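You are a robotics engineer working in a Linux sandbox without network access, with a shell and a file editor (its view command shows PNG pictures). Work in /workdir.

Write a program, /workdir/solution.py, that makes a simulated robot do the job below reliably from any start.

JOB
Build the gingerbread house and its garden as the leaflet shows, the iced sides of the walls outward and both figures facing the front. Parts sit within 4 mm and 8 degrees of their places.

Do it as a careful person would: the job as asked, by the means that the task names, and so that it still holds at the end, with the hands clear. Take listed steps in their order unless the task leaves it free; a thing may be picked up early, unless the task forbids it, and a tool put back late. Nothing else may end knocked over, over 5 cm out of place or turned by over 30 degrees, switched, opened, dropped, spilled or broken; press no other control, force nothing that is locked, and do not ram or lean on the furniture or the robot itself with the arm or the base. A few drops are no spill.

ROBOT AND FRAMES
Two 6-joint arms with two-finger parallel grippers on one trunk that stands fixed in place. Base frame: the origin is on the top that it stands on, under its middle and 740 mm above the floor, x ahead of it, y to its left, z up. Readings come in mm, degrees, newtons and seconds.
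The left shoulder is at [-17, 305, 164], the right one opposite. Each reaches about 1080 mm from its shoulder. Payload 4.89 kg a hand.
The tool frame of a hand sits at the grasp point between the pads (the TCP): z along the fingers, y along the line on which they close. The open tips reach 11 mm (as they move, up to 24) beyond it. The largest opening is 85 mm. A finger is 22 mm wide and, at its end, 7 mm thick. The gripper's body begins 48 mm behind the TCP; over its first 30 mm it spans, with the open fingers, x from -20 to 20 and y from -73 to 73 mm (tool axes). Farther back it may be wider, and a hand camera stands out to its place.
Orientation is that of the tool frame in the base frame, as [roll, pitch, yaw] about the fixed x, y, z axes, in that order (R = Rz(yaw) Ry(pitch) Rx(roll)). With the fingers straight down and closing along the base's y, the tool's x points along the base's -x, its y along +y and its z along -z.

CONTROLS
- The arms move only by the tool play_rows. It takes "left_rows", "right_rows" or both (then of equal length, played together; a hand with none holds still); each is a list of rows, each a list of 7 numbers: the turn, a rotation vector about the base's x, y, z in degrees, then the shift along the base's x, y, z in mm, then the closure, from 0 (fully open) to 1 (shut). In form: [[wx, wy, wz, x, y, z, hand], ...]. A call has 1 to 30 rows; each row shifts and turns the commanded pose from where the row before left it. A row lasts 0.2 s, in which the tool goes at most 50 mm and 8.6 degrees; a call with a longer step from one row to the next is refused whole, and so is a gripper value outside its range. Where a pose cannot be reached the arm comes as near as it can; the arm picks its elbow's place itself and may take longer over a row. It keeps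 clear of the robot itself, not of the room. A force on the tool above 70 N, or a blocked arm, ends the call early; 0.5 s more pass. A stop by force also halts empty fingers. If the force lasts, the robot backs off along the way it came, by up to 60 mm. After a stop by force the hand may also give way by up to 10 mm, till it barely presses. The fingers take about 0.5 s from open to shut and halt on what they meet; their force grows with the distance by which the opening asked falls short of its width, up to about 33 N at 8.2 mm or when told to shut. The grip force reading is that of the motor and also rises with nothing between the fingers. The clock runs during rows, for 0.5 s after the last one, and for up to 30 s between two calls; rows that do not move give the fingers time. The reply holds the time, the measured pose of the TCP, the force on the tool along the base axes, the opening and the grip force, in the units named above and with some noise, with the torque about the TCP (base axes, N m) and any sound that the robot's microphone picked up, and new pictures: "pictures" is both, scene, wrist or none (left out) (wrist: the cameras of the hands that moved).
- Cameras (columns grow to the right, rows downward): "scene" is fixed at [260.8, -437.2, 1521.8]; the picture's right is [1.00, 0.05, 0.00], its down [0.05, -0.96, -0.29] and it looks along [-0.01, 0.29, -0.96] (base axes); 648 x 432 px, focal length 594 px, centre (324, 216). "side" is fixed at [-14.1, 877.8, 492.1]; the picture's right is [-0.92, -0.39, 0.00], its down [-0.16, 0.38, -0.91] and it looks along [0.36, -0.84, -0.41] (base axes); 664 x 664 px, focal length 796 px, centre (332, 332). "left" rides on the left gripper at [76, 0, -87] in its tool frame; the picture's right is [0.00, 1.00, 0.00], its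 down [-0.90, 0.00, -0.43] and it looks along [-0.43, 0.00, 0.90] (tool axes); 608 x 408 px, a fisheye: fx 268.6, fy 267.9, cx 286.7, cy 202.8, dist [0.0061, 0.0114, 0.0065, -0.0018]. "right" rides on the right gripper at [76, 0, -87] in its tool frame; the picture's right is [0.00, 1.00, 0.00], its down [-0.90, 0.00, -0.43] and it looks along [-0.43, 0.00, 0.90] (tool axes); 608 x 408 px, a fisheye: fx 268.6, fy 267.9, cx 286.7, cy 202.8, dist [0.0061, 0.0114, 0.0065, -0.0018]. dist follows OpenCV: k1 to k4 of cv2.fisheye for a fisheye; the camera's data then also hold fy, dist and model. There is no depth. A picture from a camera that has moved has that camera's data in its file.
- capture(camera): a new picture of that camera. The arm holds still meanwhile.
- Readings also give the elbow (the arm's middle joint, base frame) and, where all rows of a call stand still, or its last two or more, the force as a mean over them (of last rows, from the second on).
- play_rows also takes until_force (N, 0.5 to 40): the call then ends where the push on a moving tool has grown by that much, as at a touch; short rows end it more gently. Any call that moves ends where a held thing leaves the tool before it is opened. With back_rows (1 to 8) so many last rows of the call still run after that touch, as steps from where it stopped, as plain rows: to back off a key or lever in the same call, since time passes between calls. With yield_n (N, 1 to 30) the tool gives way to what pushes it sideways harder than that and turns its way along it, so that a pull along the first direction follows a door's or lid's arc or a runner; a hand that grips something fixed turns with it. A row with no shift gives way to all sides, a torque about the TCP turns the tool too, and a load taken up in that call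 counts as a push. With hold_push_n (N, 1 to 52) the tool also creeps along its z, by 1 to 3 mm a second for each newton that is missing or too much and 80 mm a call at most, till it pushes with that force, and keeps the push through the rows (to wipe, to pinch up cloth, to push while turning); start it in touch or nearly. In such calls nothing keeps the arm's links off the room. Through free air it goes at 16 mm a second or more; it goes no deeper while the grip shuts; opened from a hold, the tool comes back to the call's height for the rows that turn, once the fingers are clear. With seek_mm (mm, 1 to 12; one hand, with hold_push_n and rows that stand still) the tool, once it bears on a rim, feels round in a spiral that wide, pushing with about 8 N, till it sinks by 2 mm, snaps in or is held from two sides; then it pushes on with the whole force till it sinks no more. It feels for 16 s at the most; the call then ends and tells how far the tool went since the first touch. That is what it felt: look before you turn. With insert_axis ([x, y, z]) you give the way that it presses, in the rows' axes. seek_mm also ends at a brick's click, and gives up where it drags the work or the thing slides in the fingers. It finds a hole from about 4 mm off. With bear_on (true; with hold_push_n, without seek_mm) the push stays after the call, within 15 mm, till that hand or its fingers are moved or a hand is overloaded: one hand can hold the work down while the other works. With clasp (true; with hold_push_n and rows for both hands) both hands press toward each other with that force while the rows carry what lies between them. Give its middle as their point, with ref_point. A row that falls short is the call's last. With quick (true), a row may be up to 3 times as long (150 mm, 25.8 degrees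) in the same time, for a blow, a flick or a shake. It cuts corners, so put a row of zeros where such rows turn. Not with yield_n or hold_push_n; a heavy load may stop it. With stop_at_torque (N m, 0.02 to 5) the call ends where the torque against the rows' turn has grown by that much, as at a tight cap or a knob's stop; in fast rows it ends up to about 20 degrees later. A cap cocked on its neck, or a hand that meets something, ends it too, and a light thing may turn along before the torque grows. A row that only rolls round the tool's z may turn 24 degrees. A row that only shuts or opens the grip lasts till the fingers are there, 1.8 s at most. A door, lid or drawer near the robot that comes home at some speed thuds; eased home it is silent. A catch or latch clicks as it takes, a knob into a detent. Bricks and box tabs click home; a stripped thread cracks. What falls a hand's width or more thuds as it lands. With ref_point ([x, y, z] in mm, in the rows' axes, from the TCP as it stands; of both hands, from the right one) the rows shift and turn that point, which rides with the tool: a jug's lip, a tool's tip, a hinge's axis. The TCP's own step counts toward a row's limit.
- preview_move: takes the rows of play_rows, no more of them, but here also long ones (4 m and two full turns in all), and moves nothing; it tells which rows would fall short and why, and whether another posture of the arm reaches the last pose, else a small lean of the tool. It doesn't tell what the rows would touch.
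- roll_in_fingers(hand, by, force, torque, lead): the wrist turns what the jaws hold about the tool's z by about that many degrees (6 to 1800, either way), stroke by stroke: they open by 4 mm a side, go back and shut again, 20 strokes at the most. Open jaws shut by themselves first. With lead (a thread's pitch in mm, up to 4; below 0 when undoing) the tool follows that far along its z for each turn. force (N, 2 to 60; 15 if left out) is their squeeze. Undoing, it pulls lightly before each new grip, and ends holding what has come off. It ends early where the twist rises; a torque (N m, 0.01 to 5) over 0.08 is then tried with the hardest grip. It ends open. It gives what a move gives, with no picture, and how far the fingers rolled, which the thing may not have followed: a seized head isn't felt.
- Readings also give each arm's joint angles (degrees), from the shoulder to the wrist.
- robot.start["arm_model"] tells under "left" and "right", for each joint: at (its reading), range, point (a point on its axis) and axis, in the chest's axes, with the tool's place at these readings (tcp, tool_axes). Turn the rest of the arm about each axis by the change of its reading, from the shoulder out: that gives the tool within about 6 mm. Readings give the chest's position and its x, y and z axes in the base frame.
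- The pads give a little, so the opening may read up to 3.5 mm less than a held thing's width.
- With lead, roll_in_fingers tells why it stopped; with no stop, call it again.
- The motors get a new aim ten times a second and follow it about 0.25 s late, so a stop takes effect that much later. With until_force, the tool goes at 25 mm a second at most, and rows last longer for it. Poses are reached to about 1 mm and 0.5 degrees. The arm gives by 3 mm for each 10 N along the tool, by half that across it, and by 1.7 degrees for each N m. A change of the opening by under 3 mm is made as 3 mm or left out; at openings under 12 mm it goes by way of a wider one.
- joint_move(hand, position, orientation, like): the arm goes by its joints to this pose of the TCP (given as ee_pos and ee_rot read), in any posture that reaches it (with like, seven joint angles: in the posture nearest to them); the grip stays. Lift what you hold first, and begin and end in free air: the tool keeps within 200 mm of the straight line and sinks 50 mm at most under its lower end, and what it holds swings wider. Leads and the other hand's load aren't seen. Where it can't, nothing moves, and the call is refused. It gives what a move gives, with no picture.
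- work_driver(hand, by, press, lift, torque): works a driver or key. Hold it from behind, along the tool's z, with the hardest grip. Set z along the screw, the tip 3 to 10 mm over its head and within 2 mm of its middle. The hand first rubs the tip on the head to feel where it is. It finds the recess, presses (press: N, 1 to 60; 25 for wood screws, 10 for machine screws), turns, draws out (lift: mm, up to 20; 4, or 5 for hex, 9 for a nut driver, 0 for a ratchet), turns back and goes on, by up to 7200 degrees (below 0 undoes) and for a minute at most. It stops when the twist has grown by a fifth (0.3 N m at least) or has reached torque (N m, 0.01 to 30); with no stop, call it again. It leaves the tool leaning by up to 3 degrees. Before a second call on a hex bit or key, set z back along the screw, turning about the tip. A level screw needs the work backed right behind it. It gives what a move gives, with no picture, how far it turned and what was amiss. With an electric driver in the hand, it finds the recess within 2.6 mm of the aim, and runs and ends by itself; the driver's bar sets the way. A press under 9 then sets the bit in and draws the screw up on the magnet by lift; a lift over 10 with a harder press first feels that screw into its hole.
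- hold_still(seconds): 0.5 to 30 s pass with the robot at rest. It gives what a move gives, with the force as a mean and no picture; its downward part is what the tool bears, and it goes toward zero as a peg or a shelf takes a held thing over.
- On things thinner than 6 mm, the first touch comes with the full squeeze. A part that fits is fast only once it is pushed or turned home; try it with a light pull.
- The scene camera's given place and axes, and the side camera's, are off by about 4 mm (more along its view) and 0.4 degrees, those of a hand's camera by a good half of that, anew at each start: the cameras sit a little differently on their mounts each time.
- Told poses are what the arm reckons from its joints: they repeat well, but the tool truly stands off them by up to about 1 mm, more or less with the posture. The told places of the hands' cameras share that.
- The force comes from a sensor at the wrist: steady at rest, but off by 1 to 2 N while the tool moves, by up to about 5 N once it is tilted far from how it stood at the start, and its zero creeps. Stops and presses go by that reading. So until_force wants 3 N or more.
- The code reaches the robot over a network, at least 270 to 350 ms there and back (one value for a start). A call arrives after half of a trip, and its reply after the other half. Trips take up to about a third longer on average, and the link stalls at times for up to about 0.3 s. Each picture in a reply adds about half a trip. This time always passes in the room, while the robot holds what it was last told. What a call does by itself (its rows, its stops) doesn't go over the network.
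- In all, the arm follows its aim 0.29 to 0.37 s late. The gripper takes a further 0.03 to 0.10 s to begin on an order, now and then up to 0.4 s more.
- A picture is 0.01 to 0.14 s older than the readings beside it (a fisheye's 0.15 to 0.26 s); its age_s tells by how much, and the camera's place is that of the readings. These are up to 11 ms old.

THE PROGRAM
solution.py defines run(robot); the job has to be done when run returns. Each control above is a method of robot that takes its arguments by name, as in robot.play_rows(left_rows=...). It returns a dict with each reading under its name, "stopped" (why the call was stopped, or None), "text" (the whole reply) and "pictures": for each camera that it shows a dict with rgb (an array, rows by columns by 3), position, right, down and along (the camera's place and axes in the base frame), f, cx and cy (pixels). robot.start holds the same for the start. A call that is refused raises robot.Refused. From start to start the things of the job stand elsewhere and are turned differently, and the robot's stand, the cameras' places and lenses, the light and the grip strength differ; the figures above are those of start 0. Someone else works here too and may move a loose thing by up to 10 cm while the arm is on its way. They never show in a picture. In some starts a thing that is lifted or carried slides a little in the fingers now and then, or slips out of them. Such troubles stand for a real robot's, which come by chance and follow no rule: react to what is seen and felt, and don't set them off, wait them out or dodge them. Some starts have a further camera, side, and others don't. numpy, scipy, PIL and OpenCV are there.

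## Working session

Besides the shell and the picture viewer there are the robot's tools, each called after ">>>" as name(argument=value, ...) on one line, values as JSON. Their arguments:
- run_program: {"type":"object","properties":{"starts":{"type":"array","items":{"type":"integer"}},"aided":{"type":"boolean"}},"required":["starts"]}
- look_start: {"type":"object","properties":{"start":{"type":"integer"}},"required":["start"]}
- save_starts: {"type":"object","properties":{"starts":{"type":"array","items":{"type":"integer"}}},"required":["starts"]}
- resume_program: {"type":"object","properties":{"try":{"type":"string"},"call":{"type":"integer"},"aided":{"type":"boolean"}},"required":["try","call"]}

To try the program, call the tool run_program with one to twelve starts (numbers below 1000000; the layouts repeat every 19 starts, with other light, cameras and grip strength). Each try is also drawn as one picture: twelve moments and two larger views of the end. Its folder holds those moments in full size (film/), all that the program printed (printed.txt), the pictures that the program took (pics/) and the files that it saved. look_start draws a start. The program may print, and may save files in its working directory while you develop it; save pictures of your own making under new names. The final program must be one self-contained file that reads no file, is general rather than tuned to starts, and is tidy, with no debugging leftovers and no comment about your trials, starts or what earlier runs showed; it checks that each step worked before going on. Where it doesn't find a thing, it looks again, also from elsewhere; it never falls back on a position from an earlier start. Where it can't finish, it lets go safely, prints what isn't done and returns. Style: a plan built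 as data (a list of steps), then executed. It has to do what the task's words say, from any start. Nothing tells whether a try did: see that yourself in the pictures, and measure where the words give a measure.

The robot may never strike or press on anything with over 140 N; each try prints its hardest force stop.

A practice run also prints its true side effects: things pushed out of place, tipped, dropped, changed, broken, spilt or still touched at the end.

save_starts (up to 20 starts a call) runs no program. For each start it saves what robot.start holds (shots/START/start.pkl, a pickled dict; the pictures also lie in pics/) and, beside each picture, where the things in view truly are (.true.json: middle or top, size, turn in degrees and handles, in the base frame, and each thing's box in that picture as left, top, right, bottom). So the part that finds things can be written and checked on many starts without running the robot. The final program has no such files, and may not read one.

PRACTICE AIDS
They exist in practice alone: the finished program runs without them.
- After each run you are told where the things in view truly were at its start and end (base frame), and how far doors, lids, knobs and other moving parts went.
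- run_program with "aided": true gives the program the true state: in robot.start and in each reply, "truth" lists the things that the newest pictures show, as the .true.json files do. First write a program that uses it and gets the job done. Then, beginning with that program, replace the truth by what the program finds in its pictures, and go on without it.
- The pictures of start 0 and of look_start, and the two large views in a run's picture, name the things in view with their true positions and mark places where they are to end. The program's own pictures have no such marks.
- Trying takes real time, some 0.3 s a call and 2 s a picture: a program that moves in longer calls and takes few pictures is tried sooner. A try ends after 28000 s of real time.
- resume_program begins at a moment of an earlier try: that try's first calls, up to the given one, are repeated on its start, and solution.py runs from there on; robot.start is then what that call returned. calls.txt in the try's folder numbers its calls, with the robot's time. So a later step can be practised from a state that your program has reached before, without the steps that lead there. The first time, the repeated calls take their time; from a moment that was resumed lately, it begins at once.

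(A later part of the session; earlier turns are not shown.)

```bash
cd /workdir; cat src/10_solid.py src/20_kit.py src/25_plan.py
```

```text
# ----------------------------------------------------------------------------
# Shapes, made of coloured convex solids
# ----------------------------------------------------------------------------

WOOD = (210, 182, 150)
TEAL = (135, 188, 185)
BISCUIT = (188, 110, 45)
SNOW = (206, 216, 230)
ICING = (238, 235, 232)
RED = (215, 90, 95)
GREEN = (70, 135, 45)
YELLOW = (235, 190, 60)
ORANGE = (235, 142, 65)
PURPLE = (170, 140, 220)
PAPER = (200, 197, 194)
BLACK = (45, 43, 43)
ROOM = (150, 155, 160)


class Solid:
    def __init__(self, points, colour, hard=True):
        self.points, self.colour, self.hard = np.asarray(points, float), colour, hard
        hull = ConvexHull(self.points)
        self.planes, face = np.unique(hull.equations.round(4) + 0.0, axis=0, return_inverse=True)
        face = face.ravel()
        self.edges = np.array([
            [*np.delete(hull.simplices[i], k), face[i], face[j]]
            for i, around in enumerate(hull.neighbors) for k, j in enumerate(around)
            if i < j and face[i] != face[j]])
        self.low, self.high = self.points.min(0), self.points.max(0)


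class Shape:
    """`clarity` is the share of its edges that can be expected to show in the given colours.

    `plain` is the same shape without a fine pattern that would mislead a search."""

    def __init__(self, solids, symmetries=np.eye(4)[None], clarity=1.0, plain=None):
        self.solids, self.symmetries, self.clarity, self.plain = solids, symmetries, clarity, plain or self
        self.ends = np.concatenate([s.points[s.edges[:, :2]] for s in solids])
        self.sides = np.concatenate([s.planes[s.edges[:, 2:], :3] for s in solids])
        self.lows = np.array([s.low for s in solids])
        self.highs = np.array([s.high for s in solids])
        self.low, self.high = self.lows.min(0), self.highs.max(0)
        self.middle, self.radius = (self.low + self.high) / 2, norm(self.high - self.low) / 2

    def balls(self):
        """Small balls along the edges."""
        edges = np.concatenate([s.points[s.edges[:, :2]] for s in self.solids if s.hard])
        points = np.concatenate([np.linspace(a, b, int(norm(b - a) / 4) + 2) for a, b in edges])
        _, first = np.unique(np.round(points / 6), axis=0, return_index=True)
        return np.c_[points[first], np.full(len(first), 0.5)]

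    def outline(self):
        """A few points that stand for it."""
        return self.balls[::len(self.balls) // 25 + 1, :3]

    def resting(self, turn):
        """The pose in which it rests on the ground, turned so."""
        return raised(turn, -min(apply(turn, s.points)[:, 2].min() for s in self.solids if s.hard))

    def apart(self, A, B):
        """How far its middle is moved from one pose to the other."""
        return norm(apply(A, self.middle) - apply(B, self.middle))

    def alike(self, A, B, distance, angle):
        """Whether the shape lies much the same in both poses."""
        traces = np.einsum("sij,ij->s", (A @ self.symmetries)[:, :3, :3], B[:3, :3])
        return self.apart(A, B) < distance and traces.max() > 1 + 2 * math.cos(math.radians(angle))

    def squashed(self, axis, share):
        """The shape as it is between the fingers, and in their shade."""
        squash = np.eye(3) - share * np.outer(axis, axis)
        solids = [Solid(self.middle + (s.points - self.middle) @ squash, s.colour, s.hard) for s in self.solids]
        return Shape(solids, self.symmetries, 0.8 * self.clarity)

    def cast(self, origin, rays):
        """Depth, face normal and colour where each ray first meets the shape."""
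        depth = np.full(len(rays), np.inf)
        normal, colour = np.zeros((len(rays), 3)), np.zeros((len(rays), 3))
        origin = np.broadcast_to(origin, rays.shape)
        slope = 1 / np.where(np.abs(rays) < 1e-9, 1e-9, rays)

        def crossing(index, low, high):
            a, b = (low - origin[index]) * slope[index], (high - origin[index]) * slope[index]
            near, far = np.minimum(a, b).T, np.maximum(a, b).T
            leave = np.minimum(np.minimum(far[0], far[1]), far[2])
            return index[(np.maximum(np.maximum(near[0], near[1]), near[2]) <= leave) & (leave > 0)]

        inside = crossing(np.arange(len(rays)), self.low, self.high)
        for solid in self.solids if len(inside) else ():
            index = crossing(inside, solid.low, solid.high)
            if not len(index):
                continue
            rate = rays[index] @ solid.planes[:, :3].T
            rate[np.abs(rate) < 1e-9] = 1e-9
            t = -(origin[index] @ solid.planes[:, :3].T + solid.planes[:, 3]) / rate
            entries = np.where(rate < 0, t, -np.inf)
            enter = entries.max(1)
            hit = (enter < np.where(rate > 0, t, np.inf).min(1)) & (enter > 0) & (enter < depth[index])
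            depth[index[hit]] = enter[hit]
            normal[index[hit]] = solid.planes[entries.argmax(1)[hit], :3]
            colour[index[hit]] = solid.colour
        return depth, normal, colour


def block(xs, ys, zs, colour):
    return Solid(list(itertools.product(xs, ys, zs)), colour)


def slab(outline, ys, colour, hard=True):
    """An outline in x and z, drawn out along y."""
    return Solid([(x, y, z) for x, z in outline for y in ys], colour, hard)


def layer(outline, zs, colour, hard=True):
    """An outline in x and y, drawn out along z."""
    return Solid([(x, y, z) for x, y in outline for z in zs], colour, hard)


def lathe(profile, colour, at=np.eye(4), sides=16):
    """A profile of (radius, z) pairs, turned about z."""
    turn = np.arange(sides) * 2 * np.pi / sides
    return Solid(apply(at, [(r * np.cos(a), r * np.sin(a), z) for r, z in profile for a in turn]), colour)


def arc(x, y, radius, first, last, count=7):
    return [(x + radius * np.cos(a), y + radius * np.sin(a)) for a in np.radians(np.linspace(first, last, count))]


def mirrored(outline):
    return [(-x, z) for x, z in outline]


def symmetric(outline):
    return list(outline) + mirrored(outline)


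# ----------------------------------------------------------------------------
# The kit. A flat part's frame lies at the middle of its foot, z up, its iced side toward -y
# ----------------------------------------------------------------------------

THICKNESS = 7.0
TRAY_TOP = 8.0
BOARD_TOP = 12.0
RAIL_TOP = 22.0
SOCKET_TOP = 26.0
BALL_RADIUS = 10.5
BALL_HEIGHT = 47.5
STEM_RADIUS = 2.3
STICK_RADIUS = 5.1
GUMDROP_RADIUS = 8.3
ROOF_PITCH = 40.0
FRONT = (-4.1, -3.4)


def spins(count):
    return np.array([pose(yaw=yaw) for yaw in np.arange(count) * 360 / count])


def box(x0, x1, z0, z1):
    return [(x0, z0), (x1, z0), (x1, z1), (x0, z1)]


def both_sides(*outlines):
    return [*outlines, *map(mirrored, outlines)]


def inset(outline, by):
    points = np.array(outline, float)
    points = points[ConvexHull(points).vertices]
    normals = unit(np.roll(points, -1, 0) - points)[:, ::-1] * [1, -1]
    before = np.roll(normals, 1, 0)
    return points - by * (normals + before) / (1 + (normals * before).sum(1))[:, None]


def biscuit(outlines, coat=None, piping=(), clarity=1.0):
    """A flat part: its convex pieces, a coat of icing on both sides, and what is piped on its front."""
    solids = [slab(outline, (-THICKNESS / 2, THICKNESS / 2), BISCUIT) for outline in outlines]
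    if coat:
        solids += [slab(inset(outline, 0.6), (-3.7, 3.7), coat, hard=False) for outline in outlines]
    for level, (outline, colour) in enumerate(piping):
        solids.append(slab(outline, (FRONT[0] - 0.02 * level, FRONT[1]), colour, hard=False))
    return Shape(solids, spins(2 if coat else 1), clarity)


def gable_shape():
    door = [arc(0, 35.6, radius, 0, 180) + [(-radius, 14), (radius, 14)] for radius in (14.5, 11.6)]
    piping = [(door[0], ICING), (door[1], RED), (arc(0, 72, 10.5, 0, 330, 12), ICING)]
    piping += [(outline, ICING) for outline in both_sides(box(22.9, 41.6, 25.4, 45.2))]
    piping += [(outline, BISCUIT) for outline in both_sides(box(25.9, 38.6, 28.4, 42.2))]
    pieces = [symmetric([(50, 0), (50, 62), (0, 104)]),
              *both_sides([(49, 42), (59, 47.8), (62.3, 51.7), (49, 62.9)],
                          [(59, 47.8), (66.5, 55.7), (62.4, 59.1), (55.8, 51.3)])]
    return biscuit(pieces, piping=piping)


def wall_shape():
    piping = [(outline, ICING) for outline in both_sides(box(8.3, 31.7, 20.3, 45.7))]
    piping += [(outline, YELLOW) for outline in both_sides(box(11.3, 28.7, 23.3, 42.7))]
    return biscuit([box(-44, 44, 0, 56)], piping=piping)


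def forked_shape():
    return biscuit([symmetric([(28, 0), (28, 12), (14.6, 32.6)]),
                    *both_sides([(4.1, 29.6), (21.4, 29.6), (10.6, 50), (4.1, 50)],
                                [(4.1, 48), (15.4, 48), (8.8, 60), (6, 60), (4.1, 57)])], GREEN)


def pointed_shape():
    return biscuit([symmetric([(15.4, 48), (0, 76)]), box(-9, 9, 33.4, 51),
                    *both_sides([(6, 0), (28, 0), (28, 12), (14.6, 32.6), (4.1, 32.6), (4.1, 3)],
                                [(4.1, 29.6), (21.4, 29.6), (10.6, 50), (4.1, 50)])], GREEN)


def fence_shape():
    pickets = [box(x - 4.7, x + 4.7, 0, 29.6) + [(x, 35.5)] for x in np.arange(-2, 3) * 15.6]
    return biscuit([box(-35.9, 35.9, 0, 11.2), box(-35.9, 35.9, 20.2, 25.5), *pickets], ICING, clarity=0.7)


def snowman_shape():
    snow = [box(-15.8, 15.8, 0, 10.3), arc(0, 23.2, 15.7, 0, 340, 18), arc(0, 45, 11.3, 0, 340, 18)]
    hat = [box(-9.9, 9.9, 54, 57), box(-6.4, 6.4, 54.5, 65)]
    piping = [(inset(outline, 0.5), ICING) for outline in snow] + [(inset(outline, 0.7), BLACK) for outline in hat]
    return biscuit(snow + hat, piping=piping + [(box(-10, 10, 33.7, 38.2), RED)])


def man_shape():
    face = [*both_sides(arc(3.6, 57, 1.6, 0, 300, 6)), arc(0, 53.2, 7, 200, 340, 5)]
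    piping = [(outline, ICING) for outline in face + both_sides(box(15.1, 18.7, 33.5, 44.1))]
    return biscuit([symmetric([(15.8, 0), (15.8, 12.4), (8.7, 26.2)]), box(-8.7, 8.7, 24, 48),
                    symmetric(arc(15.9, 38.9, 5.9, -90, 90)), arc(0, 54.1, 10.3, 0, 340, 18)], piping=piping)


def roof_shape():
    solids = [block((-62, 62), (-37.5, 37.5), (0, THICKNESS), BISCUIT),
              lathe([(GUMDROP_RADIUS, THICKNESS), (GUMDROP_RADIUS, 17.5), (6.8, 20.6), (4.4, 23)], RED)]
    strips = [box(-59.4, 59.4, s * 32.2, s * 35) for s in (-1, 1)]
    strips += [box(s * 56.6, s * 59.4, -33, 33) for s in (-1, 1)]
    for slope, offset in itertools.product((-1, 1), np.arange(-3, 4) * 25.0):
        ends = max(-57.5, offset - 33), min(57.5, offset + 33)
        strips.append([(x + d, slope * (x - d - offset)) for x in ends for d in (-0.9, 0.9)])
    lattice = [layer(strip, (THICKNESS - 0.1, THICKNESS + 1), ICING, hard=False) for strip in strips]
    return Shape(solids + lattice, spins(2), plain=Shape(solids))


def stick_shape():
    return Shape([lathe([(STICK_RADIUS, -59.7), (STICK_RADIUS, 59.7)], ICING, pose(pitch=90))], spins(2), clarity=0.65)


def lollipop_shape(colour):
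    """Its frame lies at the middle of the ball, with the stem along -z."""
    return Shape([lathe(arc(0, 0, BALL_RADIUS + 0.1, -80, 80, 9), colour),
                  lathe([(STEM_RADIUS, -BALL_HEIGHT), (STEM_RADIUS, -9)], ICING, sides=12)], spins(72))


def rail(at, span, clear, foot, top, colour):
    """A rail along x, `clear` away from the axis on its +y side, with a lead-in at its top."""
    profile = [(0, foot), (0, top - 2), (2, top), (5.2, top), (7, foot)]
    return Solid(apply(at, [(x, clear + y, z) for y, z in profile for x in span]), colour)


def groove(at, span, clear, foot, top, colour):
    return [rail(at, span, clear, foot, top, colour),
            rail(at @ pose(yaw=180), [-x for x in span], clear, foot, top, colour)]


def board_shape():
    """Its frame lies under its middle, with x to the right and the front toward -y."""
    icing = BOARD_TOP, RAIL_TOP, ICING

    def stops(at, half):
        return groove(at @ pose(yaw=90), (-3.4, 3.4), half + 0.7, *icing)

    corners = [arc(x * 129, y * 94, 12, a, a + 90, 5) for x, y, a in ((1, 1, 0), (-1, 1, 90), (-1, -1, 180), (1, -1, 270))]
    solids = [block((-145, 145), (-110, 110), (0, 8.6), RED), layer(sum(corners, []), (8, BOARD_TOP + 0.3), SNOW)]
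    for at in (pose(0, -12.5), pose(0, 84.5, yaw=180)):
        solids += [rail(at, (-34, 34), 3.8, *icing), rail(at @ pose(yaw=180), (-50, 50), 3.8, *icing), *stops(at, 50)]
    for at, half in ((pose(-34, -58), 16), (pose(40, -58), 16), (pose(-96, -90), 36), (pose(96, -90), 36)):
        solids += groove(at, (-half, half), 3.8, *icing) + stops(at, half)
    for side in (-1, 1):
        tree = pose(side * 108, 52, yaw=90)
        solids += groove(pose(side * 46.5, 36, yaw=90), (-32, 32), 3.8, *icing) + stops(tree, 28)
        solids += groove(tree, (10.2, 26), 3.8, *icing) + groove(tree, (-26, -10.2), 3.8, *icing)
        solids.append(lathe([(10, BOARD_TOP), (7.1, SOCKET_TOP)], ICING, pose(side * 108, -34)))
    return Shape(solids)


# Middle and half length of the right tray's racks; the left tray is its mirror image.
RACKS = {"gable": (-42, 92, 40), "wall": (-64, 46, 35), "forked": (20, 46, 27.7), "pointed": (70, 92, 27.7),
         "figure": (82, 46, 17.5), "fence": (66, -58, 31.6)}


def tray_shape(side):
    solids = [block((-113.4 * side, 109.6 * side), (-107.5, 107.5), (0, TRAY_TOP), TEAL),
              lathe([(10, TRAY_TOP), (6.6, 21)], TEAL, pose(side * 73.4, -5.5))]
    for x, y, half in RACKS.values():
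        solids += groove(pose(side * x, y), (-half, half), 3.9, TRAY_TOP, 18.2, TEAL)
    for x in (-77, 3) if side > 0 else ():
        solids += groove(pose(x, 2), (-4, 4), 5.5, TRAY_TOP, 14, TEAL)
    return Shape(solids)


def leaflet_shape():
    """The leaflet on its stand. Its frame lies at the middle of its lower edge."""
    card = Solid([(x, y + back, z) for x in (-211.5, 211.5) for y, z in ((0, 0), (149, 263.5)) for back in (0, 3)], PAPER)
    ribs = [Solid([(x + d, y, z) for d in (-1, 1) for y, z in ((5, 0), (120, 205), (175, 0))], PAPER) for x in (-150, 150)]
    return Shape([card, block((-210.5, 210.5), (3, 192), (0, 2), PAPER), *ribs])


# ----------------------------------------------------------------------------
# The kinds of parts, and the plan that the leaflet shows
# ----------------------------------------------------------------------------

PAD_WIDTH = 22.0
FACE_SLIDE = (5, 0.5, 5, 0.8, 5, 0.8)
WANING = (3, 2.65, 2.3, 1.95, 1.9, 1.9, 1.9, 1.9)
FACE_SQUEEZES = tuple(zip((0.5, 0.55, 0.6, 0.65, 0.7, 0.8, 1.4, 2), WANING))


def finger_reach(opening):
    """How far the fingertips stand beyond the tool's origin."""
    return math.sqrt(57.2 ** 2 - (opening / 2 - 6.5) ** 2) - 33.2


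@dataclass(frozen=True, eq=False)
class Grip:
    """A way to hold a part."""
    width: float  # between the pads
    opening: float  # on the way there and back
    squeezes: tuple  # try after try, by how much less the opening is asked and what force will do: firm, but no harm
    depth: float  # how far behind their tips the pads meet the part
    slide: tuple  # how far the part may be off in the fingers, in the tool's axes
    holds: np.ndarray  # tool poses in the part's frame
    costs: np.ndarray  # how much each of them is disliked
    ball: bool = False  # whether it is for a ball, which is taken from above, however its stem points

    def holds_for(self, world):
        """The holds and their costs for a part in this pose. The pads must not press on a lollipop's brittle stem."""
        if not self.ball:
            return self.holds, self.costs
        holds = inv(world) @ pose(*world[:3, 3]) @ self.holds
        x, y, z = ((np.outer(range(10, 40, 2), -UP) - holds[:, None, :3, 3]) @ holds[:, :3, :3]).T
        beside_pads = np.maximum([abs(x) - PAD_WIDTH / 2, self.width / 2 - 1 - abs(y), z - finger_reach(self.width)], 0)
        stem_room = norm(beside_pads.T).min(1) - STEM_RADIUS
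        costs = self.costs + 3 * abs(holds[:, 2, 1]) + 2 * np.maximum(3 - stem_room, 0)
        return holds[stem_room > 1], costs[stem_room > 1]


def pinch(width, squeezes, depth, slide, spots, tilts, arounds=(0, 180), offset=0, cost=0.0, spun=(0,), ball=False, margin=9):
    """The pads meet the part at one of the spots, `offset` from their middle toward their lower edge.

    A spot is a frame with y along the closing line and z toward an untilted hand. Earlier spots are preferred.
    The hand is tilted about the closing line, turned around the spot's z, and spun about the part's z."""
    holds = np.array([[pose(yaw=spin) @ spot @ pose(pitch=tilt, yaw=around) @ pose(-offset, yaw=flip) @ FINGERS_DOWN
                       for spin, around, tilt, flip in itertools.product(spun, arounds, tilts, (0, 180))] for spot in spots])
    costs = cost + np.repeat(0.3 * np.arange(len(spots)), holds.shape[1])
    return Grip(width, width + margin, squeezes, depth, slide, backed(holds.reshape(-1, 4, 4), finger_reach(width) - depth), costs, ball)


def stepwise(first, step=0.6, forces=WANING):
    return tuple((first + step * k, force) for k, force in enumerate(forces))


def by_faces(*spots):
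    """A grip for a flat part that stands, at one of these (x, z) spots."""
    return pinch(THICKNESS, FACE_SQUEEZES, 9, FACE_SLIDE, [pose(x, 0, z) for x, z in spots], range(-60, 61, 12), arounds=[0])


def by_rim(shape, plane=np.eye(4)):
    """A grip by the faces anywhere round the rim, for a plate that leans on something. It lies in the x and z of `plane`."""
    spots = []
    for pitch in (90, -90, 180, 45, -45, 135, -135, 0):
        x, _, z = apply(inv(plane @ pose(pitch=pitch)), shape.balls[:, :3]).T
        spots.append(plane @ pose(pitch=pitch) @ pose(x[z > z.max() - 2].mean(), 0, z.max() - 8))
    return pinch(THICKNESS, FACE_SQUEEZES, 9, FACE_SLIDE, spots, range(-48, 49, 16), arounds=[0], cost=5)


def by_edges(width, *spots):
    """A grip for a plate that lies on either face: the corners of the pads stop just short of the ground."""
    faces = [spot @ pose(pitch=face) @ pose(z=THICKNESS / 2 - 1) for spot in spots for face in (0, 180)]
    return pinch(width, stepwise(2, 0.8, [3.3] * 9), 3, (3, 1.5, 3, 3, 12, 3), faces, (12, 24, 36, 48, 60), offset=8, cost=4)


def across(x, z, slope=0):
    """A spot in the middle plane of a flat part, for fingers that close along its x, or at a slope to it."""
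    return pose(x, 0, z, pitch=-slope) @ pose(pitch=90, yaw=90)


@dataclass(frozen=True, eq=False)
class Kind:
    name: str
    shape: Shape
    grips: list
    rests: list  # the poses in which it can rest on bare ground
    stands: list  # the poses in which it can stand in a rack
    play: tuple  # how far it may be off where it rests
    last_resorts: tuple = ()  # grips that only serve to get it out of a tight spot


def flat_kind(name, shape, *grips, on_end=()):
    rests = [shape.resting(pose(roll=roll)) for roll in (90, -90, 0)]
    stands = [pose(), *(shape.resting(pose(pitch=side * pitch) @ pose(*-shape.middle * UP)) for pitch in on_end for side in (-1, 1))]
    return Kind(name, shape, grips, rests, stands, (3, 2, 2, 1.5, 1.5, 3), [by_rim(shape)])


def roof_kind():
    shape, gumdrop, around = roof_shape(), [pose(z=14.5)], range(0, 360, 15)
    width, slide = 2 * GUMDROP_RADIUS, (2, 2, 2, 4, 4, 5)
    grips = [pinch(width, stepwise(2.7), 5, slide, gumdrop, [0], around[:12]),
             pinch(width, stepwise(2.7), 3.5, slide, gumdrop, (12, 24), around, offset=5, cost=1.5),
             pinch(width, stepwise(2.7), 3.5, slide, gumdrop, (36, 48), around, offset=7.5, cost=2.5),
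             by_edges(75, *(pose(x, 0, THICKNESS / 2) for x in (0, -30, 30)))]
    rests = [pose(), shape.resting(pose(roll=155)), shape.resting(pose(pitch=165))]
    stands = [shape.resting(pose(pitch=90, yaw=90) @ pose(z=-THICKNESS / 2))]
    return Kind("roof panel", shape, grips, rests, stands, (4, 4, 2, 1.5, 1.5, 4), [by_rim(shape, pose(z=THICKNESS / 2, roll=90))])


def stick_kind():
    shape, spots = stick_shape(), [pose(x) for x in (0, 15, -15, 35, -35)]
    grips = [pinch(2 * STICK_RADIUS, stepwise(1.1, 0.3), 3, (4, 0.7, 2, 1, 5, 1), spots, [0], [0]),
             pinch(2 * STICK_RADIUS, stepwise(1.1, 0.3), 2.5, (4, 0.7, 2, 1, 8, 1), spots, (10, 25, 40), offset=8.5, cost=2)]
    return Kind("candy stick", shape, grips, [shape.resting(pose())], [], (4, 4, 2, 0, 2, 4))


def lollipop_kind(name, colour):
    """The ball is taken well between the pads or, where it lies in a tight spot, between their very corners."""
    def by_ball(depth, rolls, tilts, arounds=range(0, 360, 15), **options):
        spots = [pose(roll=roll) for roll in rolls]
        return pinch(2 * BALL_RADIUS, stepwise(1.5, 0.5, [1.9] * 8), depth, (2, 1, 2, 8, 8, 8), spots, tilts, arounds, ball=True, **options)

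    shape, tight = lollipop_shape(colour), dict(tilts=range(-48, 49, 12), arounds=[0], spun=range(0, 360, 10), margin=7)
    grips = [by_ball(7.5, [0], range(0, 61, 10)),
             by_ball(5, [0], range(20, 61, 10), offset=6, cost=1),
             by_ball(4, (0, 9, -9), offset=6.5, cost=2, **tight),
             by_ball(3, (0, 10, -10, 20, -20), offset=7.5, cost=5, **tight)]
    return Kind(name, shape, grips, [shape.resting(pose(roll=roll)) for roll in (80, 0)], [], (4, 4, 4, 7, 7, 0))


TREE_TIERS = by_edges(44, across(0, 30.5)), by_edges(32, across(0, 49))
GABLE = flat_kind("gable", gable_shape(), by_faces((0, 87), (0, 93), (30, 66), (-30, 66)),
                  by_edges(76, across(30, 35, 70), across(-30, 35, -70)), on_end=[106.5])
WALL = flat_kind("wall", wall_shape(), by_faces((0, 45), (0, 49), (30, 45), (-30, 45)),
                 by_edges(56, *(across(x, 28, 90) for x in (0, 28, -28))), on_end=[90])
FORKED = flat_kind("forked tree half", forked_shape(), by_faces((0, 47), (0, 51)), *TREE_TIERS)
POINTED = flat_kind("pointed tree half", pointed_shape(), by_faces((0, 71), (0, 72), (0, 58)), *TREE_TIERS)
MAN = flat_kind("gingerbread man", man_shape(), by_faces((0, 54), (0, 59), (-5, 59), (5, 59)),
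                by_edges(43.4, across(0, 38.8)), by_edges(20.2, across(0, 54)))
SNOWMAN = flat_kind("snowman", snowman_shape(), by_faces((0, 54), (0, 60), (-5, 60), (5, 60)),
                    by_edges(23.5, across(0, 45)), by_edges(31.4, across(0, 24)))
FENCE = flat_kind("fence", fence_shape(), by_faces((0, 26), (0, 30), (24, 27), (-24, 27)), by_edges(72, across(0, 25)),
                  pinch(72, stepwise(2), 8, (3, 1, 4, 2, 5, 2), [pose(z=24, yaw=90)], range(0, 49, 12), cost=2))
ROOF = roof_kind()
STICK = stick_kind()
ORANGE_LOLLIPOP = lollipop_kind("orange lollipop", ORANGE)
PURPLE_LOLLIPOP = lollipop_kind("purple lollipop", PURPLE)


@dataclass(frozen=True, eq=False)
class Step:
    name: str
    kind: Kind
    place: np.ndarray  # the part's pose on the board
    way: tuple  # the poses that it passes on its way there; it is let go in the last
    socket: bool = False  # whether the place is a socket, in which a lollipop has room to lean


def slotted(name, kind, x, y, yaw=0, drop=RAIL_TOP - BOARD_TOP):
    """A step in which the part goes straight down, the last `drop` mm of it between other things."""
    place = pose(x, y, BOARD_TOP, yaw=yaw)
    return Step(name, kind, place, (raised(place, drop + 6), raised(place, -0.5)))


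def socketed(kind, x, y):
    """A step in which a lollipop's stem goes down into its socket."""
    place = pose(x, y, BOARD_TOP + BALL_HEIGHT)
    return Step(kind.name, kind, place, (raised(place, SOCKET_TOP - BOARD_TOP + 6), raised(place, -0.5)), socket=True)


def leaning(place, x, y):
    """The pose of a lollipop that sits in the socket of this place, with its ball so far off."""
    return aligned(shifted(place, [x, y, 0]), [x, y, BALL_HEIGHT - (SOCKET_TOP - BOARD_TOP) / 2])


def walling(name, side):
    """A step in which a wall comes down askew between the gables, is turned square, and goes into its rails.

    It is turned high up, where a slight push doesn't tip a gable over."""
    place = pose(46.5 * side, 36, BOARD_TOP, yaw=90 * side)
    askew = place @ pose(y=18, yaw=25)
    return Step(name, WALL, place, (raised(askew, 103), raised(askew, 42), *(raised(place, z) for z in (42, 15, -0.5))))


def roofing(name, yaw):
    """A step in which a panel is laid on the gables a little too far up, and then drawn down to their hooks."""
    notch = pose(0, 36, BOARD_TOP, yaw=yaw) @ pose(58.4, 0, 55, pitch=ROOF_PITCH)
    place = notch @ pose(-37.5, yaw=90)
    return Step(name, ROOF, place, tuple(place @ pose(0, y, z) for y, z in ((2.5, 13), (2.5, 2.5), (1, 0.5))))


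RIDGE = pose(0, 36, 122, yaw=90)
PLAN = [
    slotted("back gable", GABLE, 0, 84.5, yaw=180),
    slotted("front gable", GABLE, 0, -12.5),
    walling("left wall", -1),
    walling("right wall", 1),
    roofing("left roof panel", 180),
    roofing("right roof panel", 0),
    Step("candy stick", STICK, RIDGE, (raised(RIDGE, 12), raised(RIDGE, 3.5))),
    slotted("left forked tree half", FORKED, -108, 52, yaw=-90),
    slotted("right forked tree half", FORKED, 108, 52, yaw=90),
    slotted("left pointed tree half", POINTED, -108, 52, drop=60),
    slotted("right pointed tree half", POINTED, 108, 52, drop=60),
    slotted("gingerbread man", MAN, -34, -58),
    slotted("snowman", SNOWMAN, 40, -58),
    socketed(ORANGE_LOLLIPOP, -108, -34),
    socketed(PURPLE_LOLLIPOP, 108, -34),
    slotted("left fence", FENCE, -96, -90),
    slotted("right fence", FENCE, 96, -90),
]
```

```bash
cd /workdir; cat src/30_vision.py src/35_search.py
```

```text
# ----------------------------------------------------------------------------
# Vision: the shapes are drawn as a camera should see them and fitted to its edges
# ----------------------------------------------------------------------------


class Body:
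    """A shape, or a mere frame, at a pose that is given in its parent or else in the base frame."""

    def __init__(self, name, shape=None, local=None, parent=None, kind=None):
        self.name, self.shape, self.local, self.parent, self.kind = name, shape, local, parent, kind

    @property
    def world(self):
        return self.parent.world @ self.local if self.parent else self.local

    def chain(self):
        return [self, *(self.parent.chain() if self.parent else ())]

    def put(self, world, parent=None):
        self.local, self.parent = inv(parent.world) @ world if parent else world, parent


class View:
    """A picture from a hand's camera. `balls` stand for the robot, which hides a part of the scene."""

    def __init__(self, picture, hand, mount, balls):
        self.rgb = np.asarray(picture["rgb"], np.float32)
        self.focal = np.array([picture["f"], picture.get("fy", picture["f"])])
        self.centre = np.array([picture["cx"], picture["cy"]])
        self.fisheye = picture.get("model") == "fisheye"
        self.distortion = np.r_[np.asarray(picture.get("dist", np.zeros(4)))[::-1], 1.0]
        self.hand, self.mount = hand, mount
        self.robot_depth = self.depth_of(balls)

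    @property
    def camera(self):
        return self.hand.local @ self.mount.local

    def depth_of(self, balls):
        image = np.full(self.rgb.shape[:2], 1e5, np.float32)
        eye, axis = self.camera[:3, 3], self.camera[:3, 2]
        turn = np.arange(12)[:, None] * np.pi / 6
        for ball in balls[np.argsort(-norm(balls[:, :3] - eye))]:
            distance, ray = norm(ball[:3] - eye), unit(ball[:3] - eye)
            if distance > 1.3 * ball[3] and ray @ axis > 0.2:
                side = unit(np.cross(ray, axis + 1e-3))
                rim = np.cos(turn) * side + np.sin(turn) * np.cross(ray, side)
                outline = self.project(eye + 100 * (ray + rim * math.tan(math.asin(ball[3] / distance))))
                cv2.fillConvexPoly(image, np.round(outline).astype(np.int32), float(distance - ball[3]))
        return image

    def project(self, points):
        q = apply(inv(self.camera), points)
        if self.fisheye:
            radius = np.maximum(norm(q[..., :2]), 1e-9)
            angle = np.minimum(np.arctan2(radius, q[..., 2]), 1.5)
            scale = angle * np.polyval(self.distortion, angle ** 2) / radius
        else:
            scale = 1 / np.maximum(q[..., 2], 1.0)
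        return self.centre + self.focal * q[..., :2] * scale[..., None]

    def rays(self, pixels):
        q = (np.asarray(pixels, float) - self.centre) / self.focal
        radius = np.maximum(norm(q), 1e-9)
        angle = np.arctan(radius)
        for _ in range(6 if self.fisheye else 0):
            angle = radius / np.polyval(self.distortion, angle ** 2)
        rays = np.concatenate([q * (np.sin(angle) / radius)[..., None], np.cos(angle)[..., None]], -1)
        return rays @ self.camera[:3, :3].T

    def shows(self, pixels, border=3):
        height, width = self.rgb.shape[:2]
        inside = np.all((pixels > border) & (pixels < np.array([width, height]) - 1 - border), axis=-1)
        return inside & (norm((pixels - self.centre) / self.focal) < 1.1) if self.fisheye else inside

    def colours(self, pixels):
        """The picture at a two-dimensional array of pixel positions."""
        pixels = pixels.astype(np.float32)
        return cv2.remap(self.rgb, pixels[..., 0], pixels[..., 1], cv2.INTER_LINEAR, borderMode=cv2.BORDER_REPLICATE)

    def draw(self, bodies, pixels):
        """Expected colour and depth at these pixels, and whether the robot shows there."""
        rays, origin = self.rays(pixels).reshape(-1, 3), self.camera[:3, 3]
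        depth = np.where(rays[:, 2] < -0.1, origin[2] / np.maximum(-rays[:, 2], 0.1), 1e4)
        colour = np.where(depth[:, None] < 1e4, WOOD, ROOM).astype(float)
        for body in bodies:
            T = body.world
            d, normal, c = body.shape.cast(apply(inv(T), origin), rays @ T[:3, :3])
            nearer = d < depth
            depth[nearer] = d[nearer]
            colour[nearer] = c[nearer] * np.clip(0.64 + 0.48 * normal[nearer] @ T[2, :3], 0.5, 1.0)[:, None]
        size = pixels.shape[:-1]
        return colour.reshape(*size, 3), depth.reshape(size), look_up(self.robot_depth, pixels) < depth.reshape(size)


def look_up(image, pixels):
    column, row = np.moveaxis(np.round(pixels).astype(int), -1, 0)
    return image[np.clip(row, 0, image.shape[0] - 1), np.clip(column, 0, image.shape[1] - 1)]


OPPONENT = np.array([[0.13, 0.13, 0.13], [1.0, -1.0, 0.0], [0.0, 1.0, -1.0]]).T
HALF_PIXELS = np.arange(-5, 6) * 0.5
WINDOW = np.exp(-0.5 * (HALF_PIXELS / 1.5) ** 2)


class Edges:
    """Points on those edges of a body that should show in a view, each with its expected colour step."""

    def __init__(self, view, body, bodies, spacing=4.0):
        self.view, self.body = view, body
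        shape, T = body.shape, body.world
        eye = apply(inv(T), view.camera[:3, 3])
        facing = np.einsum("esk,ek->es", shape.sides, eye - shape.ends[:, 0]) > 0
        sharp = np.einsum("ek,ek->e", shape.sides[:, 0], shape.sides[:, 1]) < 0.9
        chosen = np.flatnonzero((facing[:, 0] != facing[:, 1]) | (facing.all(1) & sharp))
        ends = view.project(apply(T, shape.ends[chosen]))
        counts = np.floor(np.minimum(norm(ends[:, 1] - ends[:, 0]), 600) / spacing + 0.6).astype(int)
        self.edge = np.repeat(chosen, counts)
        self.fraction = np.concatenate([[], *((np.arange(n) + 0.5) / max(n, 1) for n in counts)])
        span = shape.ends[self.edge, 1] - shape.ends[self.edge, 0]
        self.points, self.tangents = shape.ends[self.edge, 0] + self.fraction[:, None] * span, unit(span)
        self.keep(view.shows(self.locate()[0]))

        _, depth, _ = view.draw(bodies, self.locate()[0])
        self.keep(depth > norm(self.points - eye) - 1.0)
        pixels, normals = self.locate()
        across = np.arange(-6, 7) * 0.5 + 0.25
        colour, _, hidden = view.draw(bodies, pixels[:, None] + across[:-1, None] * normals[:, None])
        steps = np.diff(colour @ OPPONENT, axis=1) / (colour.mean((1, 2))[:, None, None] + 25)
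        own = norm(steps[:, 5])
        blur = np.exp(-0.5 * ((HALF_PIXELS[:, None] - HALF_PIXELS) / 0.7) ** 2)
        pattern = np.einsum("ij,njc->nic", blur / blur[5].sum(), steps) * WINDOW[:, None]
        strength = np.sqrt((pattern ** 2).sum((1, 2)))
        good = (own > 0.05) & (strength > 0.018) & ~hidden.any(1)
        self.keep(good)
        self.pattern, self.strength = (pattern / np.maximum(strength, 1e-9)[:, None, None])[good], strength[good]
        self.targets = self.normals = self.weights = None

    def keep(self, mask):
        self.points, self.tangents = self.points[mask], self.tangents[mask]
        self.edge, self.fraction = self.edge[mask], self.fraction[mask]

    def locate(self):
        T = self.body.world
        pixels = self.view.project(apply(T, self.points))
        along = unit(self.view.project(apply(T, self.points + 0.2 * self.tangents)) - pixels)
        return pixels, along[:, ::-1] * [-1, 1]

    def match(self, reach):
        """Looks across each edge, up to reach pixels, for the expected colour step."""
        pixels, normals = self.locate()
        self.targets, self.normals, self.weights = pixels, normals, np.zeros(len(pixels))
        if not len(pixels):
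            return
        half = int(round(2 * reach)) + 1
        across = np.arange(-half - 6, half + 6) * 0.5 + 0.25
        line = pixels[:, None] + across[:, None] * normals[:, None]
        along = normals[:, None, ::-1] * [1, -1]
        colour = sum(self.view.colours(line + k * along) for k in (-1, 0, 1)) / 3
        slide = np.lib.stride_tricks.sliding_window_view
        steps = slide(np.diff(colour @ OPPONENT, axis=1), 11, axis=1) * WINDOW
        brightness = slide(colour.mean(2), 12, axis=1).mean(2) + 25
        response = np.einsum("nsck,nkc->ns", steps, self.pattern)
        likeness = response / np.sqrt((steps ** 2).sum((2, 3)) + 1e-5 * brightness ** 2)
        contrast = np.minimum(response / brightness / self.strength[:, None], 1.0)
        offsets = np.arange(-half, half + 1) * 0.5
        peak = np.zeros(response.shape, bool)
        peak[:, 1:-1] = (response[:, 1:-1] >= response[:, :-2]) & (response[:, 1:-1] > response[:, 2:])
        quality = np.where(peak & (contrast > 0.2) & (likeness > 0.5), np.sqrt(np.abs(contrast)) * likeness ** 2, 0)
        best = np.clip((quality * np.exp(-0.5 * (offsets / reach) ** 2)).argmax(1), 1, 2 * half - 1)
        rows = np.arange(len(best))
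        before, at, after = (response[rows, best + k] for k in (-1, 0, 1))
        fine = np.clip(0.5 * (before - after) / np.minimum(before - 2 * at + after, -1e-9), -0.5, 0.5)
        self.targets = pixels + (offsets[best] + 0.5 * fine)[:, None] * normals
        self.weights = quality[rows, best] * np.minimum(self.strength / 0.05, 1.0)

    def misses(self):
        return ((self.locate()[0] - self.targets) * self.normals).sum(1)

    def slopes(self):
        """How the misses change with a twist of each frame that carries the body or the camera."""
        points = apply(self.body.world, self.points)
        here = self.view.project(points)
        gradient = np.stack([((self.view.project(points + 0.1 * axis) - here) * self.normals).sum(1) / 0.1
                             for axis in np.eye(3)], axis=1)
        links = [(link, link.world, 1) for link in self.body.chain()]
        links += [(self.view.hand, self.view.hand.local, -1), (self.view.mount, self.view.camera, -1)]
        result = []
        for link, frame, sign in links:
            g = sign * gradient @ frame[:3, :3]
            result.append((link, np.c_[g, np.radians(np.cross(apply(inv(frame), points), g))]))
        return result

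    def agreement(self):
        """The weight of the points that lie on a matching edge, and the weight to be expected."""
        worth = np.minimum(self.strength / 0.05, 1.0)
        found = worth * (self.weights > 0) * np.exp(-0.5 * (self.misses() / 0.9) ** 2)
        return found.sum(), worth.sum() * self.body.shape.clarity


@dataclass(frozen=True)
class Match:
    """How many of a body's edge points were found in the pictures, and how many were expected."""
    found: float
    expected: float

    @property
    def share(self):
        return self.found / (self.expected + 3)

    @property
    def score(self):
        return self.found - 0.3 * self.expected

    @property
    def good(self):
        return self.share > 0.5

    @property
    def missing(self):
        return self.expected > 15 and self.share < 0.4

    @property
    def absent(self):
        return self.found < 0.4 * self.expected - 7


def fit(views, bodies, shown, play, reaches=(7, 4, 2.5, 1.5), spacing=4.0):
    """Moves the frames in `play` till the edges of the `shown` bodies lie on those of the pictures.

    `play` gives for each frame how far it may be off in each of its own six directions. Returns a match
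    for each shown body."""
    start = {link: link.local for link in play}
    column = {link: slice(6 * i, 6 * i + 6) for i, link in enumerate(play)}
    spread = np.maximum(np.concatenate([[], *play.values()]), 1e-4)
    groups = []
    for stage, reach in enumerate(reaches):
        if stage in (0, len(reaches) - 2):
            groups = [Edges(view, body, bodies, spacing) for view in views for body in shown]
        for edges in groups:
            edges.match(reach)
        slopes = [np.zeros((len(edges.points), len(spread))) for edges in groups]
        for edges, J in zip(groups, slopes):
            for link, slope in edges.slopes():
                if link in play:
                    J[:, column[link]] += slope
        for scale in (0.6 * reach, 0.35 * reach, 0.25 * reach) if play else ():
            away = np.concatenate([twist_of(inv(start[link]) @ link.local) for link in play])
            normal, pull = np.diag(spread ** -2.0), -away / spread ** 2
            for edges, J in zip(groups, slopes):
                misses = edges.misses()
                weights = edges.weights / (1 + (misses / scale) ** 2) ** 2
                normal += J.T @ (J * weights[:, None])
                pull -= J.T @ (weights * misses)
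            change = np.linalg.solve(normal, pull)
            for link in play:
                link.local = link.local @ twisted(change[column[link]])
    return {body: Match(*np.sum([edges.agreement() for edges in groups if edges.body is body], axis=0)) for body in shown}


def settle(views, bodies, body, frame, starts, play):
    """Fits the body by the frame that carries it, from each of several starts, and keeps the best outcome.

    A start is a pose of the frame and how much it is disliked. Returns the match."""
    def tried(start, cost):
        frame.local = start
        match = fit(views, bodies, [body], {frame: play}, (9, 5, 2.5, 1.5))[body]
        return match.score - cost, frame.local, match

    _, frame.local, match = max(itertools.starmap(tried, starts), key=lambda outcome: outcome[0])
    return match


HUES = np.array([[1 / 3, 1 / 3, 1 / 3], [1.5, -1.5, 0.0], [0.0, 1.5, -1.5]]).T


def stem_scores(view, ball, directions):
    """How plainly the picture shows a grey stem from the ball in each direction, be it lighter or darker than its ground."""
    eye = view.camera[:3, 3]
    points = ball + np.arange(BALL_RADIUS + 2.5, BALL_HEIGHT - 2, 2.5)[:, None] * directions[:, None]
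    pixels, rays = view.project(points), unit(points - eye)
    sideways = view.project(points + unit(np.cross(directions[:, None], rays))) - pixels
    blur = 1.3 * norm(ball - eye) / view.focal[0]

    def hues(offset):
        return np.log(view.colours(pixels + offset * sideways) + 15) @ HUES

    step = np.min([norm(hues(edge + blur) - hues(edge - blur)) for edge in (-STEM_RADIUS, STEM_RADIUS)], axis=0)
    grey_and_even = 1 / (1 + 9 * norm(hues(0)[..., 1:]) ** 2) / (1 + 6 * norm(np.gradient(hues(0), axis=1)))
    seen = view.shows(pixels) & (look_up(view.robot_depth, pixels) > norm(points - eye))
    seen &= norm(np.cross(ball - eye, rays)) > BALL_RADIUS + 2
    return ((grey_and_even * step / (step + 0.2) - 0.12) * seen).sum(1)


def find_stem(views, lollipop):
    """A lollipop's pose, turned about its ball to where the pictures show its stem, and its lead over other turns."""
    leads = []
    for widest, count in ((60, 81), (1.5, 11)):
        turns = np.array(list(itertools.product(*[np.linspace(-widest, widest, count)] * 2, [0])))
        directions = -Rotation.from_rotvec(turns, degrees=True).apply(UP) @ lollipop[:3, :3].T
        scores = sum(stem_scores(view, lollipop[:3, 3], directions) for view in views)
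        best = scores.argmax()
        leads.append(scores[best] - scores[norm(turns - turns[best]) > 6].max(initial=0))
        lollipop = lollipop @ twisted(np.r_[0, 0, 0, turns[best]])
    return lollipop, leads[0]


# ----------------------------------------------------------------------------
# Search: a thing is sought where the pictures show its colours and the known things don't explain them
# ----------------------------------------------------------------------------

WORK_AREA = np.array([[40.0, -620.0], [680.0, 720.0]])
FOUND = 0.6  # the score from which a thing counts as found


def tones(rgb):
    """Brightness and two measures of hue, scaled so that like colours lie within about 1 of each other."""
    return np.log(np.asarray(rgb, np.float32) + 30) @ np.float32([[0.9, 6, 3], [0.9, -6, 3], [0.9, 0, -6]])


def commonest(samples):
    samples = samples[::len(samples) // 300 + 1]
    return samples[np.exp(-norm(samples[:, None] - samples) ** 2 * 3).sum(1).argmax()]


class Evidence:
    """How the colours of a picture differ from those of the known bodies, its colour cast aside."""

    def __init__(self, view, bodies):
        height, width = view.rgb.shape[:2]
        pixels = np.stack(np.meshgrid(np.arange(0.5, width, 2), np.arange(0.5, height, 2)), -1)
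        drawn, depth, hidden = view.draw(bodies, pixels)
        ground = view.camera[:2, 3] + view.rays(pixels)[..., :2] * depth[..., None]
        usable = ~hidden & view.shows(pixels) & ((ground > WORK_AREA[0]) & (ground < WORK_AREA[1])).all(-1)
        expected, seen = tones(drawn), tones(view.colours(pixels))
        areas = [(drawn == colour).all(-1) & usable for colour in (WOOD, TEAL, SNOW)]
        casts = [(area, commonest((seen - expected)[area])) for area in areas if np.count_nonzero(area) > 200]
        lit = expected + (np.mean([cast for _, cast in casts], axis=0) if casts else 0)
        for area, cast in casts:
            lit[area] = expected[area] + cast
        self.expected, lit, depth = (cv2.resize(image, (width, height), interpolation=cv2.INTER_NEAREST)
                                     for image in (expected, lit, depth))
        self.view, self.depth = view, np.minimum(depth + 8, view.robot_depth)
        seen = tones(cv2.GaussianBlur(view.rgb, (0, 0), 0.6))
        changes = np.array([seen - np.roll(lit, shift, (0, 1)) for shift in ((0, 0), (2, 0), (-2, 0), (0, 2), (0, -2))])
        self.change = unit(changes[0]) * norm(changes).min(0)[..., None]

    def at(self, points, colour):
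        """How much the picture speaks for a new thing of this colour at the points, and whether it shows them."""
        pixels = self.view.project(points)
        shown = self.view.shows(pixels) & (norm(points - self.view.camera[:3, 3]) < look_up(self.depth, pixels))
        change, wanted = look_up(self.change, pixels), tones(colour) - look_up(self.expected, pixels)
        size = np.clip(2 * (norm(change) - 0.3) / (norm(wanted) + 0.2), 0, 1)
        cosine = np.maximum((unit(change) * unit(wanted)).sum(-1), 0)
        return (size * (1.25 * cosine ** 4 - 0.25) - 0.3) * shown, shown


def family_of(body, bodies):
    return [body, *(other for other in bodies if body in other.chain()[1:])]


def is_double(body, bodies):
    """Whether another body of the same shape is known to lie just there."""
    return any(other is not body and other.shape is body.shape and body.shape.alike(body.world, other.world, 12, 25)
               for other in bodies)


def skin(family, count=130):
    """Points, colours and signs: on the upper side of these bodies, and round them, where the colour should end."""
    random = np.random.default_rng(0)
    T, shape = family[0].world, family[0].shape

    def seen_through(targets, rays):
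        origins = targets - 400 * rays
        casts = [body.shape.plain.cast(apply(inv(body.world), origins), rays @ body.world[:3, :3]) for body in family]
        depths, _, colours = map(np.array, zip(*casts))
        first, index = depths.argmin(0), np.arange(len(rays))
        return depths[first, index] - 400, colours[first, index]

    inner = random.uniform(shape.low - 2, shape.high + 2, (2 * count, 3))
    rim = random.normal(random.choice(shape.balls[:, :3], 4 * count), 1 + shape.radius / 40)
    targets = apply(T, random.permutation(np.concatenate([inner, rim])))
    rays = unit(random.normal([0, 0, -1], [0.3, 0.3, 0], targets.shape))
    depths, colours = seen_through(targets, rays)
    hit = np.flatnonzero(depths < np.inf)[:count]
    points, colours = targets[hit] + depths[hit, None] * rays[hit], colours[hit]

    around = apply(T, random.choice(shape.balls[:, :3], 20 * count))
    around += (6 + shape.radius / 20) * unit(random.normal(0, [1, 1, 0], around.shape))
    for ray in unit([(0.3, 0, -1), (-0.3, 0, -1), (0, 0.3, -1), (0, -0.3, -1)]):
        around = around[np.isinf(seen_through(around, np.tile(ray, (len(around), 1)))[0])]
    around = around[:2 * count // 3]
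    colours = np.concatenate([colours, colours[norm(around[:, None] - points).argmin(1)]])
    return np.concatenate([points, around]), colours, np.repeat([1, -1], [len(points), len(around)])


def candidates(evidence, body, bodies, rests, yaws, area):
    """Yields poses of the body, the likeliest first: a resting pose, turned, and shifted to a point of the area."""
    pitch = float(np.clip(body.shape.radius / 18, 2.5, 9))
    margin = int(2 * body.shape.radius / pitch) + 6
    xs, ys = (np.arange(-margin, int((high - low) / pitch) + 1 + margin) * pitch + low for low, high in area.T)
    grid = np.stack([*np.meshgrid(xs, ys, indexing="ij"), np.zeros((len(xs), len(ys)))], -1)

    @functools.cache
    def plan_view(level, colour):
        values, shown = np.sum([e.at(grid + level * pitch * UP, colour) for e in evidence], axis=0)
        return (values / (shown + 0.3)).astype(np.float32)

    found = []
    for rest in rests:
        body.put(rest)
        points, colours, signs = skin(family_of(body, bodies))
        for yaw in np.arange(*yaws, 6 if body.shape.radius > 60 else 12):
            cells = np.round(apply(pose(yaw=yaw), points) / pitch).astype(int)
            score = sum(sign * plan_view(k, tuple(colour))[margin + i:i - margin, margin + j:j - margin]
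                        for (i, j, k), colour, sign in zip(cells, colours, signs)) / len(cells)
            for _ in range(6):
                i, j = np.unravel_index(score.argmax(), score.shape)
                found.append((score[i, j], pose(xs[margin + i], ys[margin + j], yaw=yaw) @ rest))
                score[max(i - 10, 0):i + 11, max(j - 10, 0):j + 11] = -9
    given = []
    for _, T in sorted(found, key=lambda item: -item[0]):
        nearby = [other for other in given if body.shape.apart(T, other) < 40]
        if len(nearby) < (6 if len(given) < 6 else 3) and not any(body.shape.alike(T, other, 12, 25) for other in nearby):
            given.append(T)
            yield T


def search(views, bodies, body, rests, play, yaws=(0, 360), area=WORK_AREA):
    """The poses in which the body fits the pictures best, each after its score, the best first."""
    family = family_of(body, bodies)
    known = [other for other in bodies if other not in family]
    evidence = [Evidence(view, known) for view in views]
    before, results = (body.local, body.parent), []

    def tried(T):
        body.put(T)
        match = fit(views, known + family, family, {body: play}, (9, 6, 4, 2.5, 1.5))[body]
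        points, colours, signs = skin(family)
        values, shown = np.sum([e.at(points[signs > 0], colours[signs > 0]) for e in evidence], axis=(0, 2))
        results.append((match.share + 0.7 * values / (shown + 10) - is_double(body, known), body.local))
        results.sort(key=lambda result: -result[0])

    poses = itertools.chain([body.world] if body.kind else [], candidates(evidence, body, bodies, rests, yaws, area))
    for count in (7, 18) if body.kind else (6,):
        for T in list(itertools.islice(poses, count)):
            tried(T)
        for _, T in results[:2]:
            tried(T)
        if results[0][0] > FOUND:
            break
    body.local, body.parent = before
    return results


def search_near(views, bodies, part, rests, play, count):
    """Poses of the part near its present one that close pictures suggest."""
    world, shape = part.world, part.shape
    known = [other for other in bodies if other is not part]
    area = apply(world, shape.middle)[:2] + [[-50], [50]]
    poses = list(itertools.islice(candidates([Evidence(view, known) for view in views], part, known, rests, (0, 360), area), count))
    part.shape = shape.plain
    for index, T in enumerate(poses):
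        part.put(T)
        fit(views, [*known, part], [part], {part: 2 * play}, (20, 14, 9, 5, 2.5))
        poses[index] = part.world
    part.shape = shape
    part.put(world)
    return poses
```

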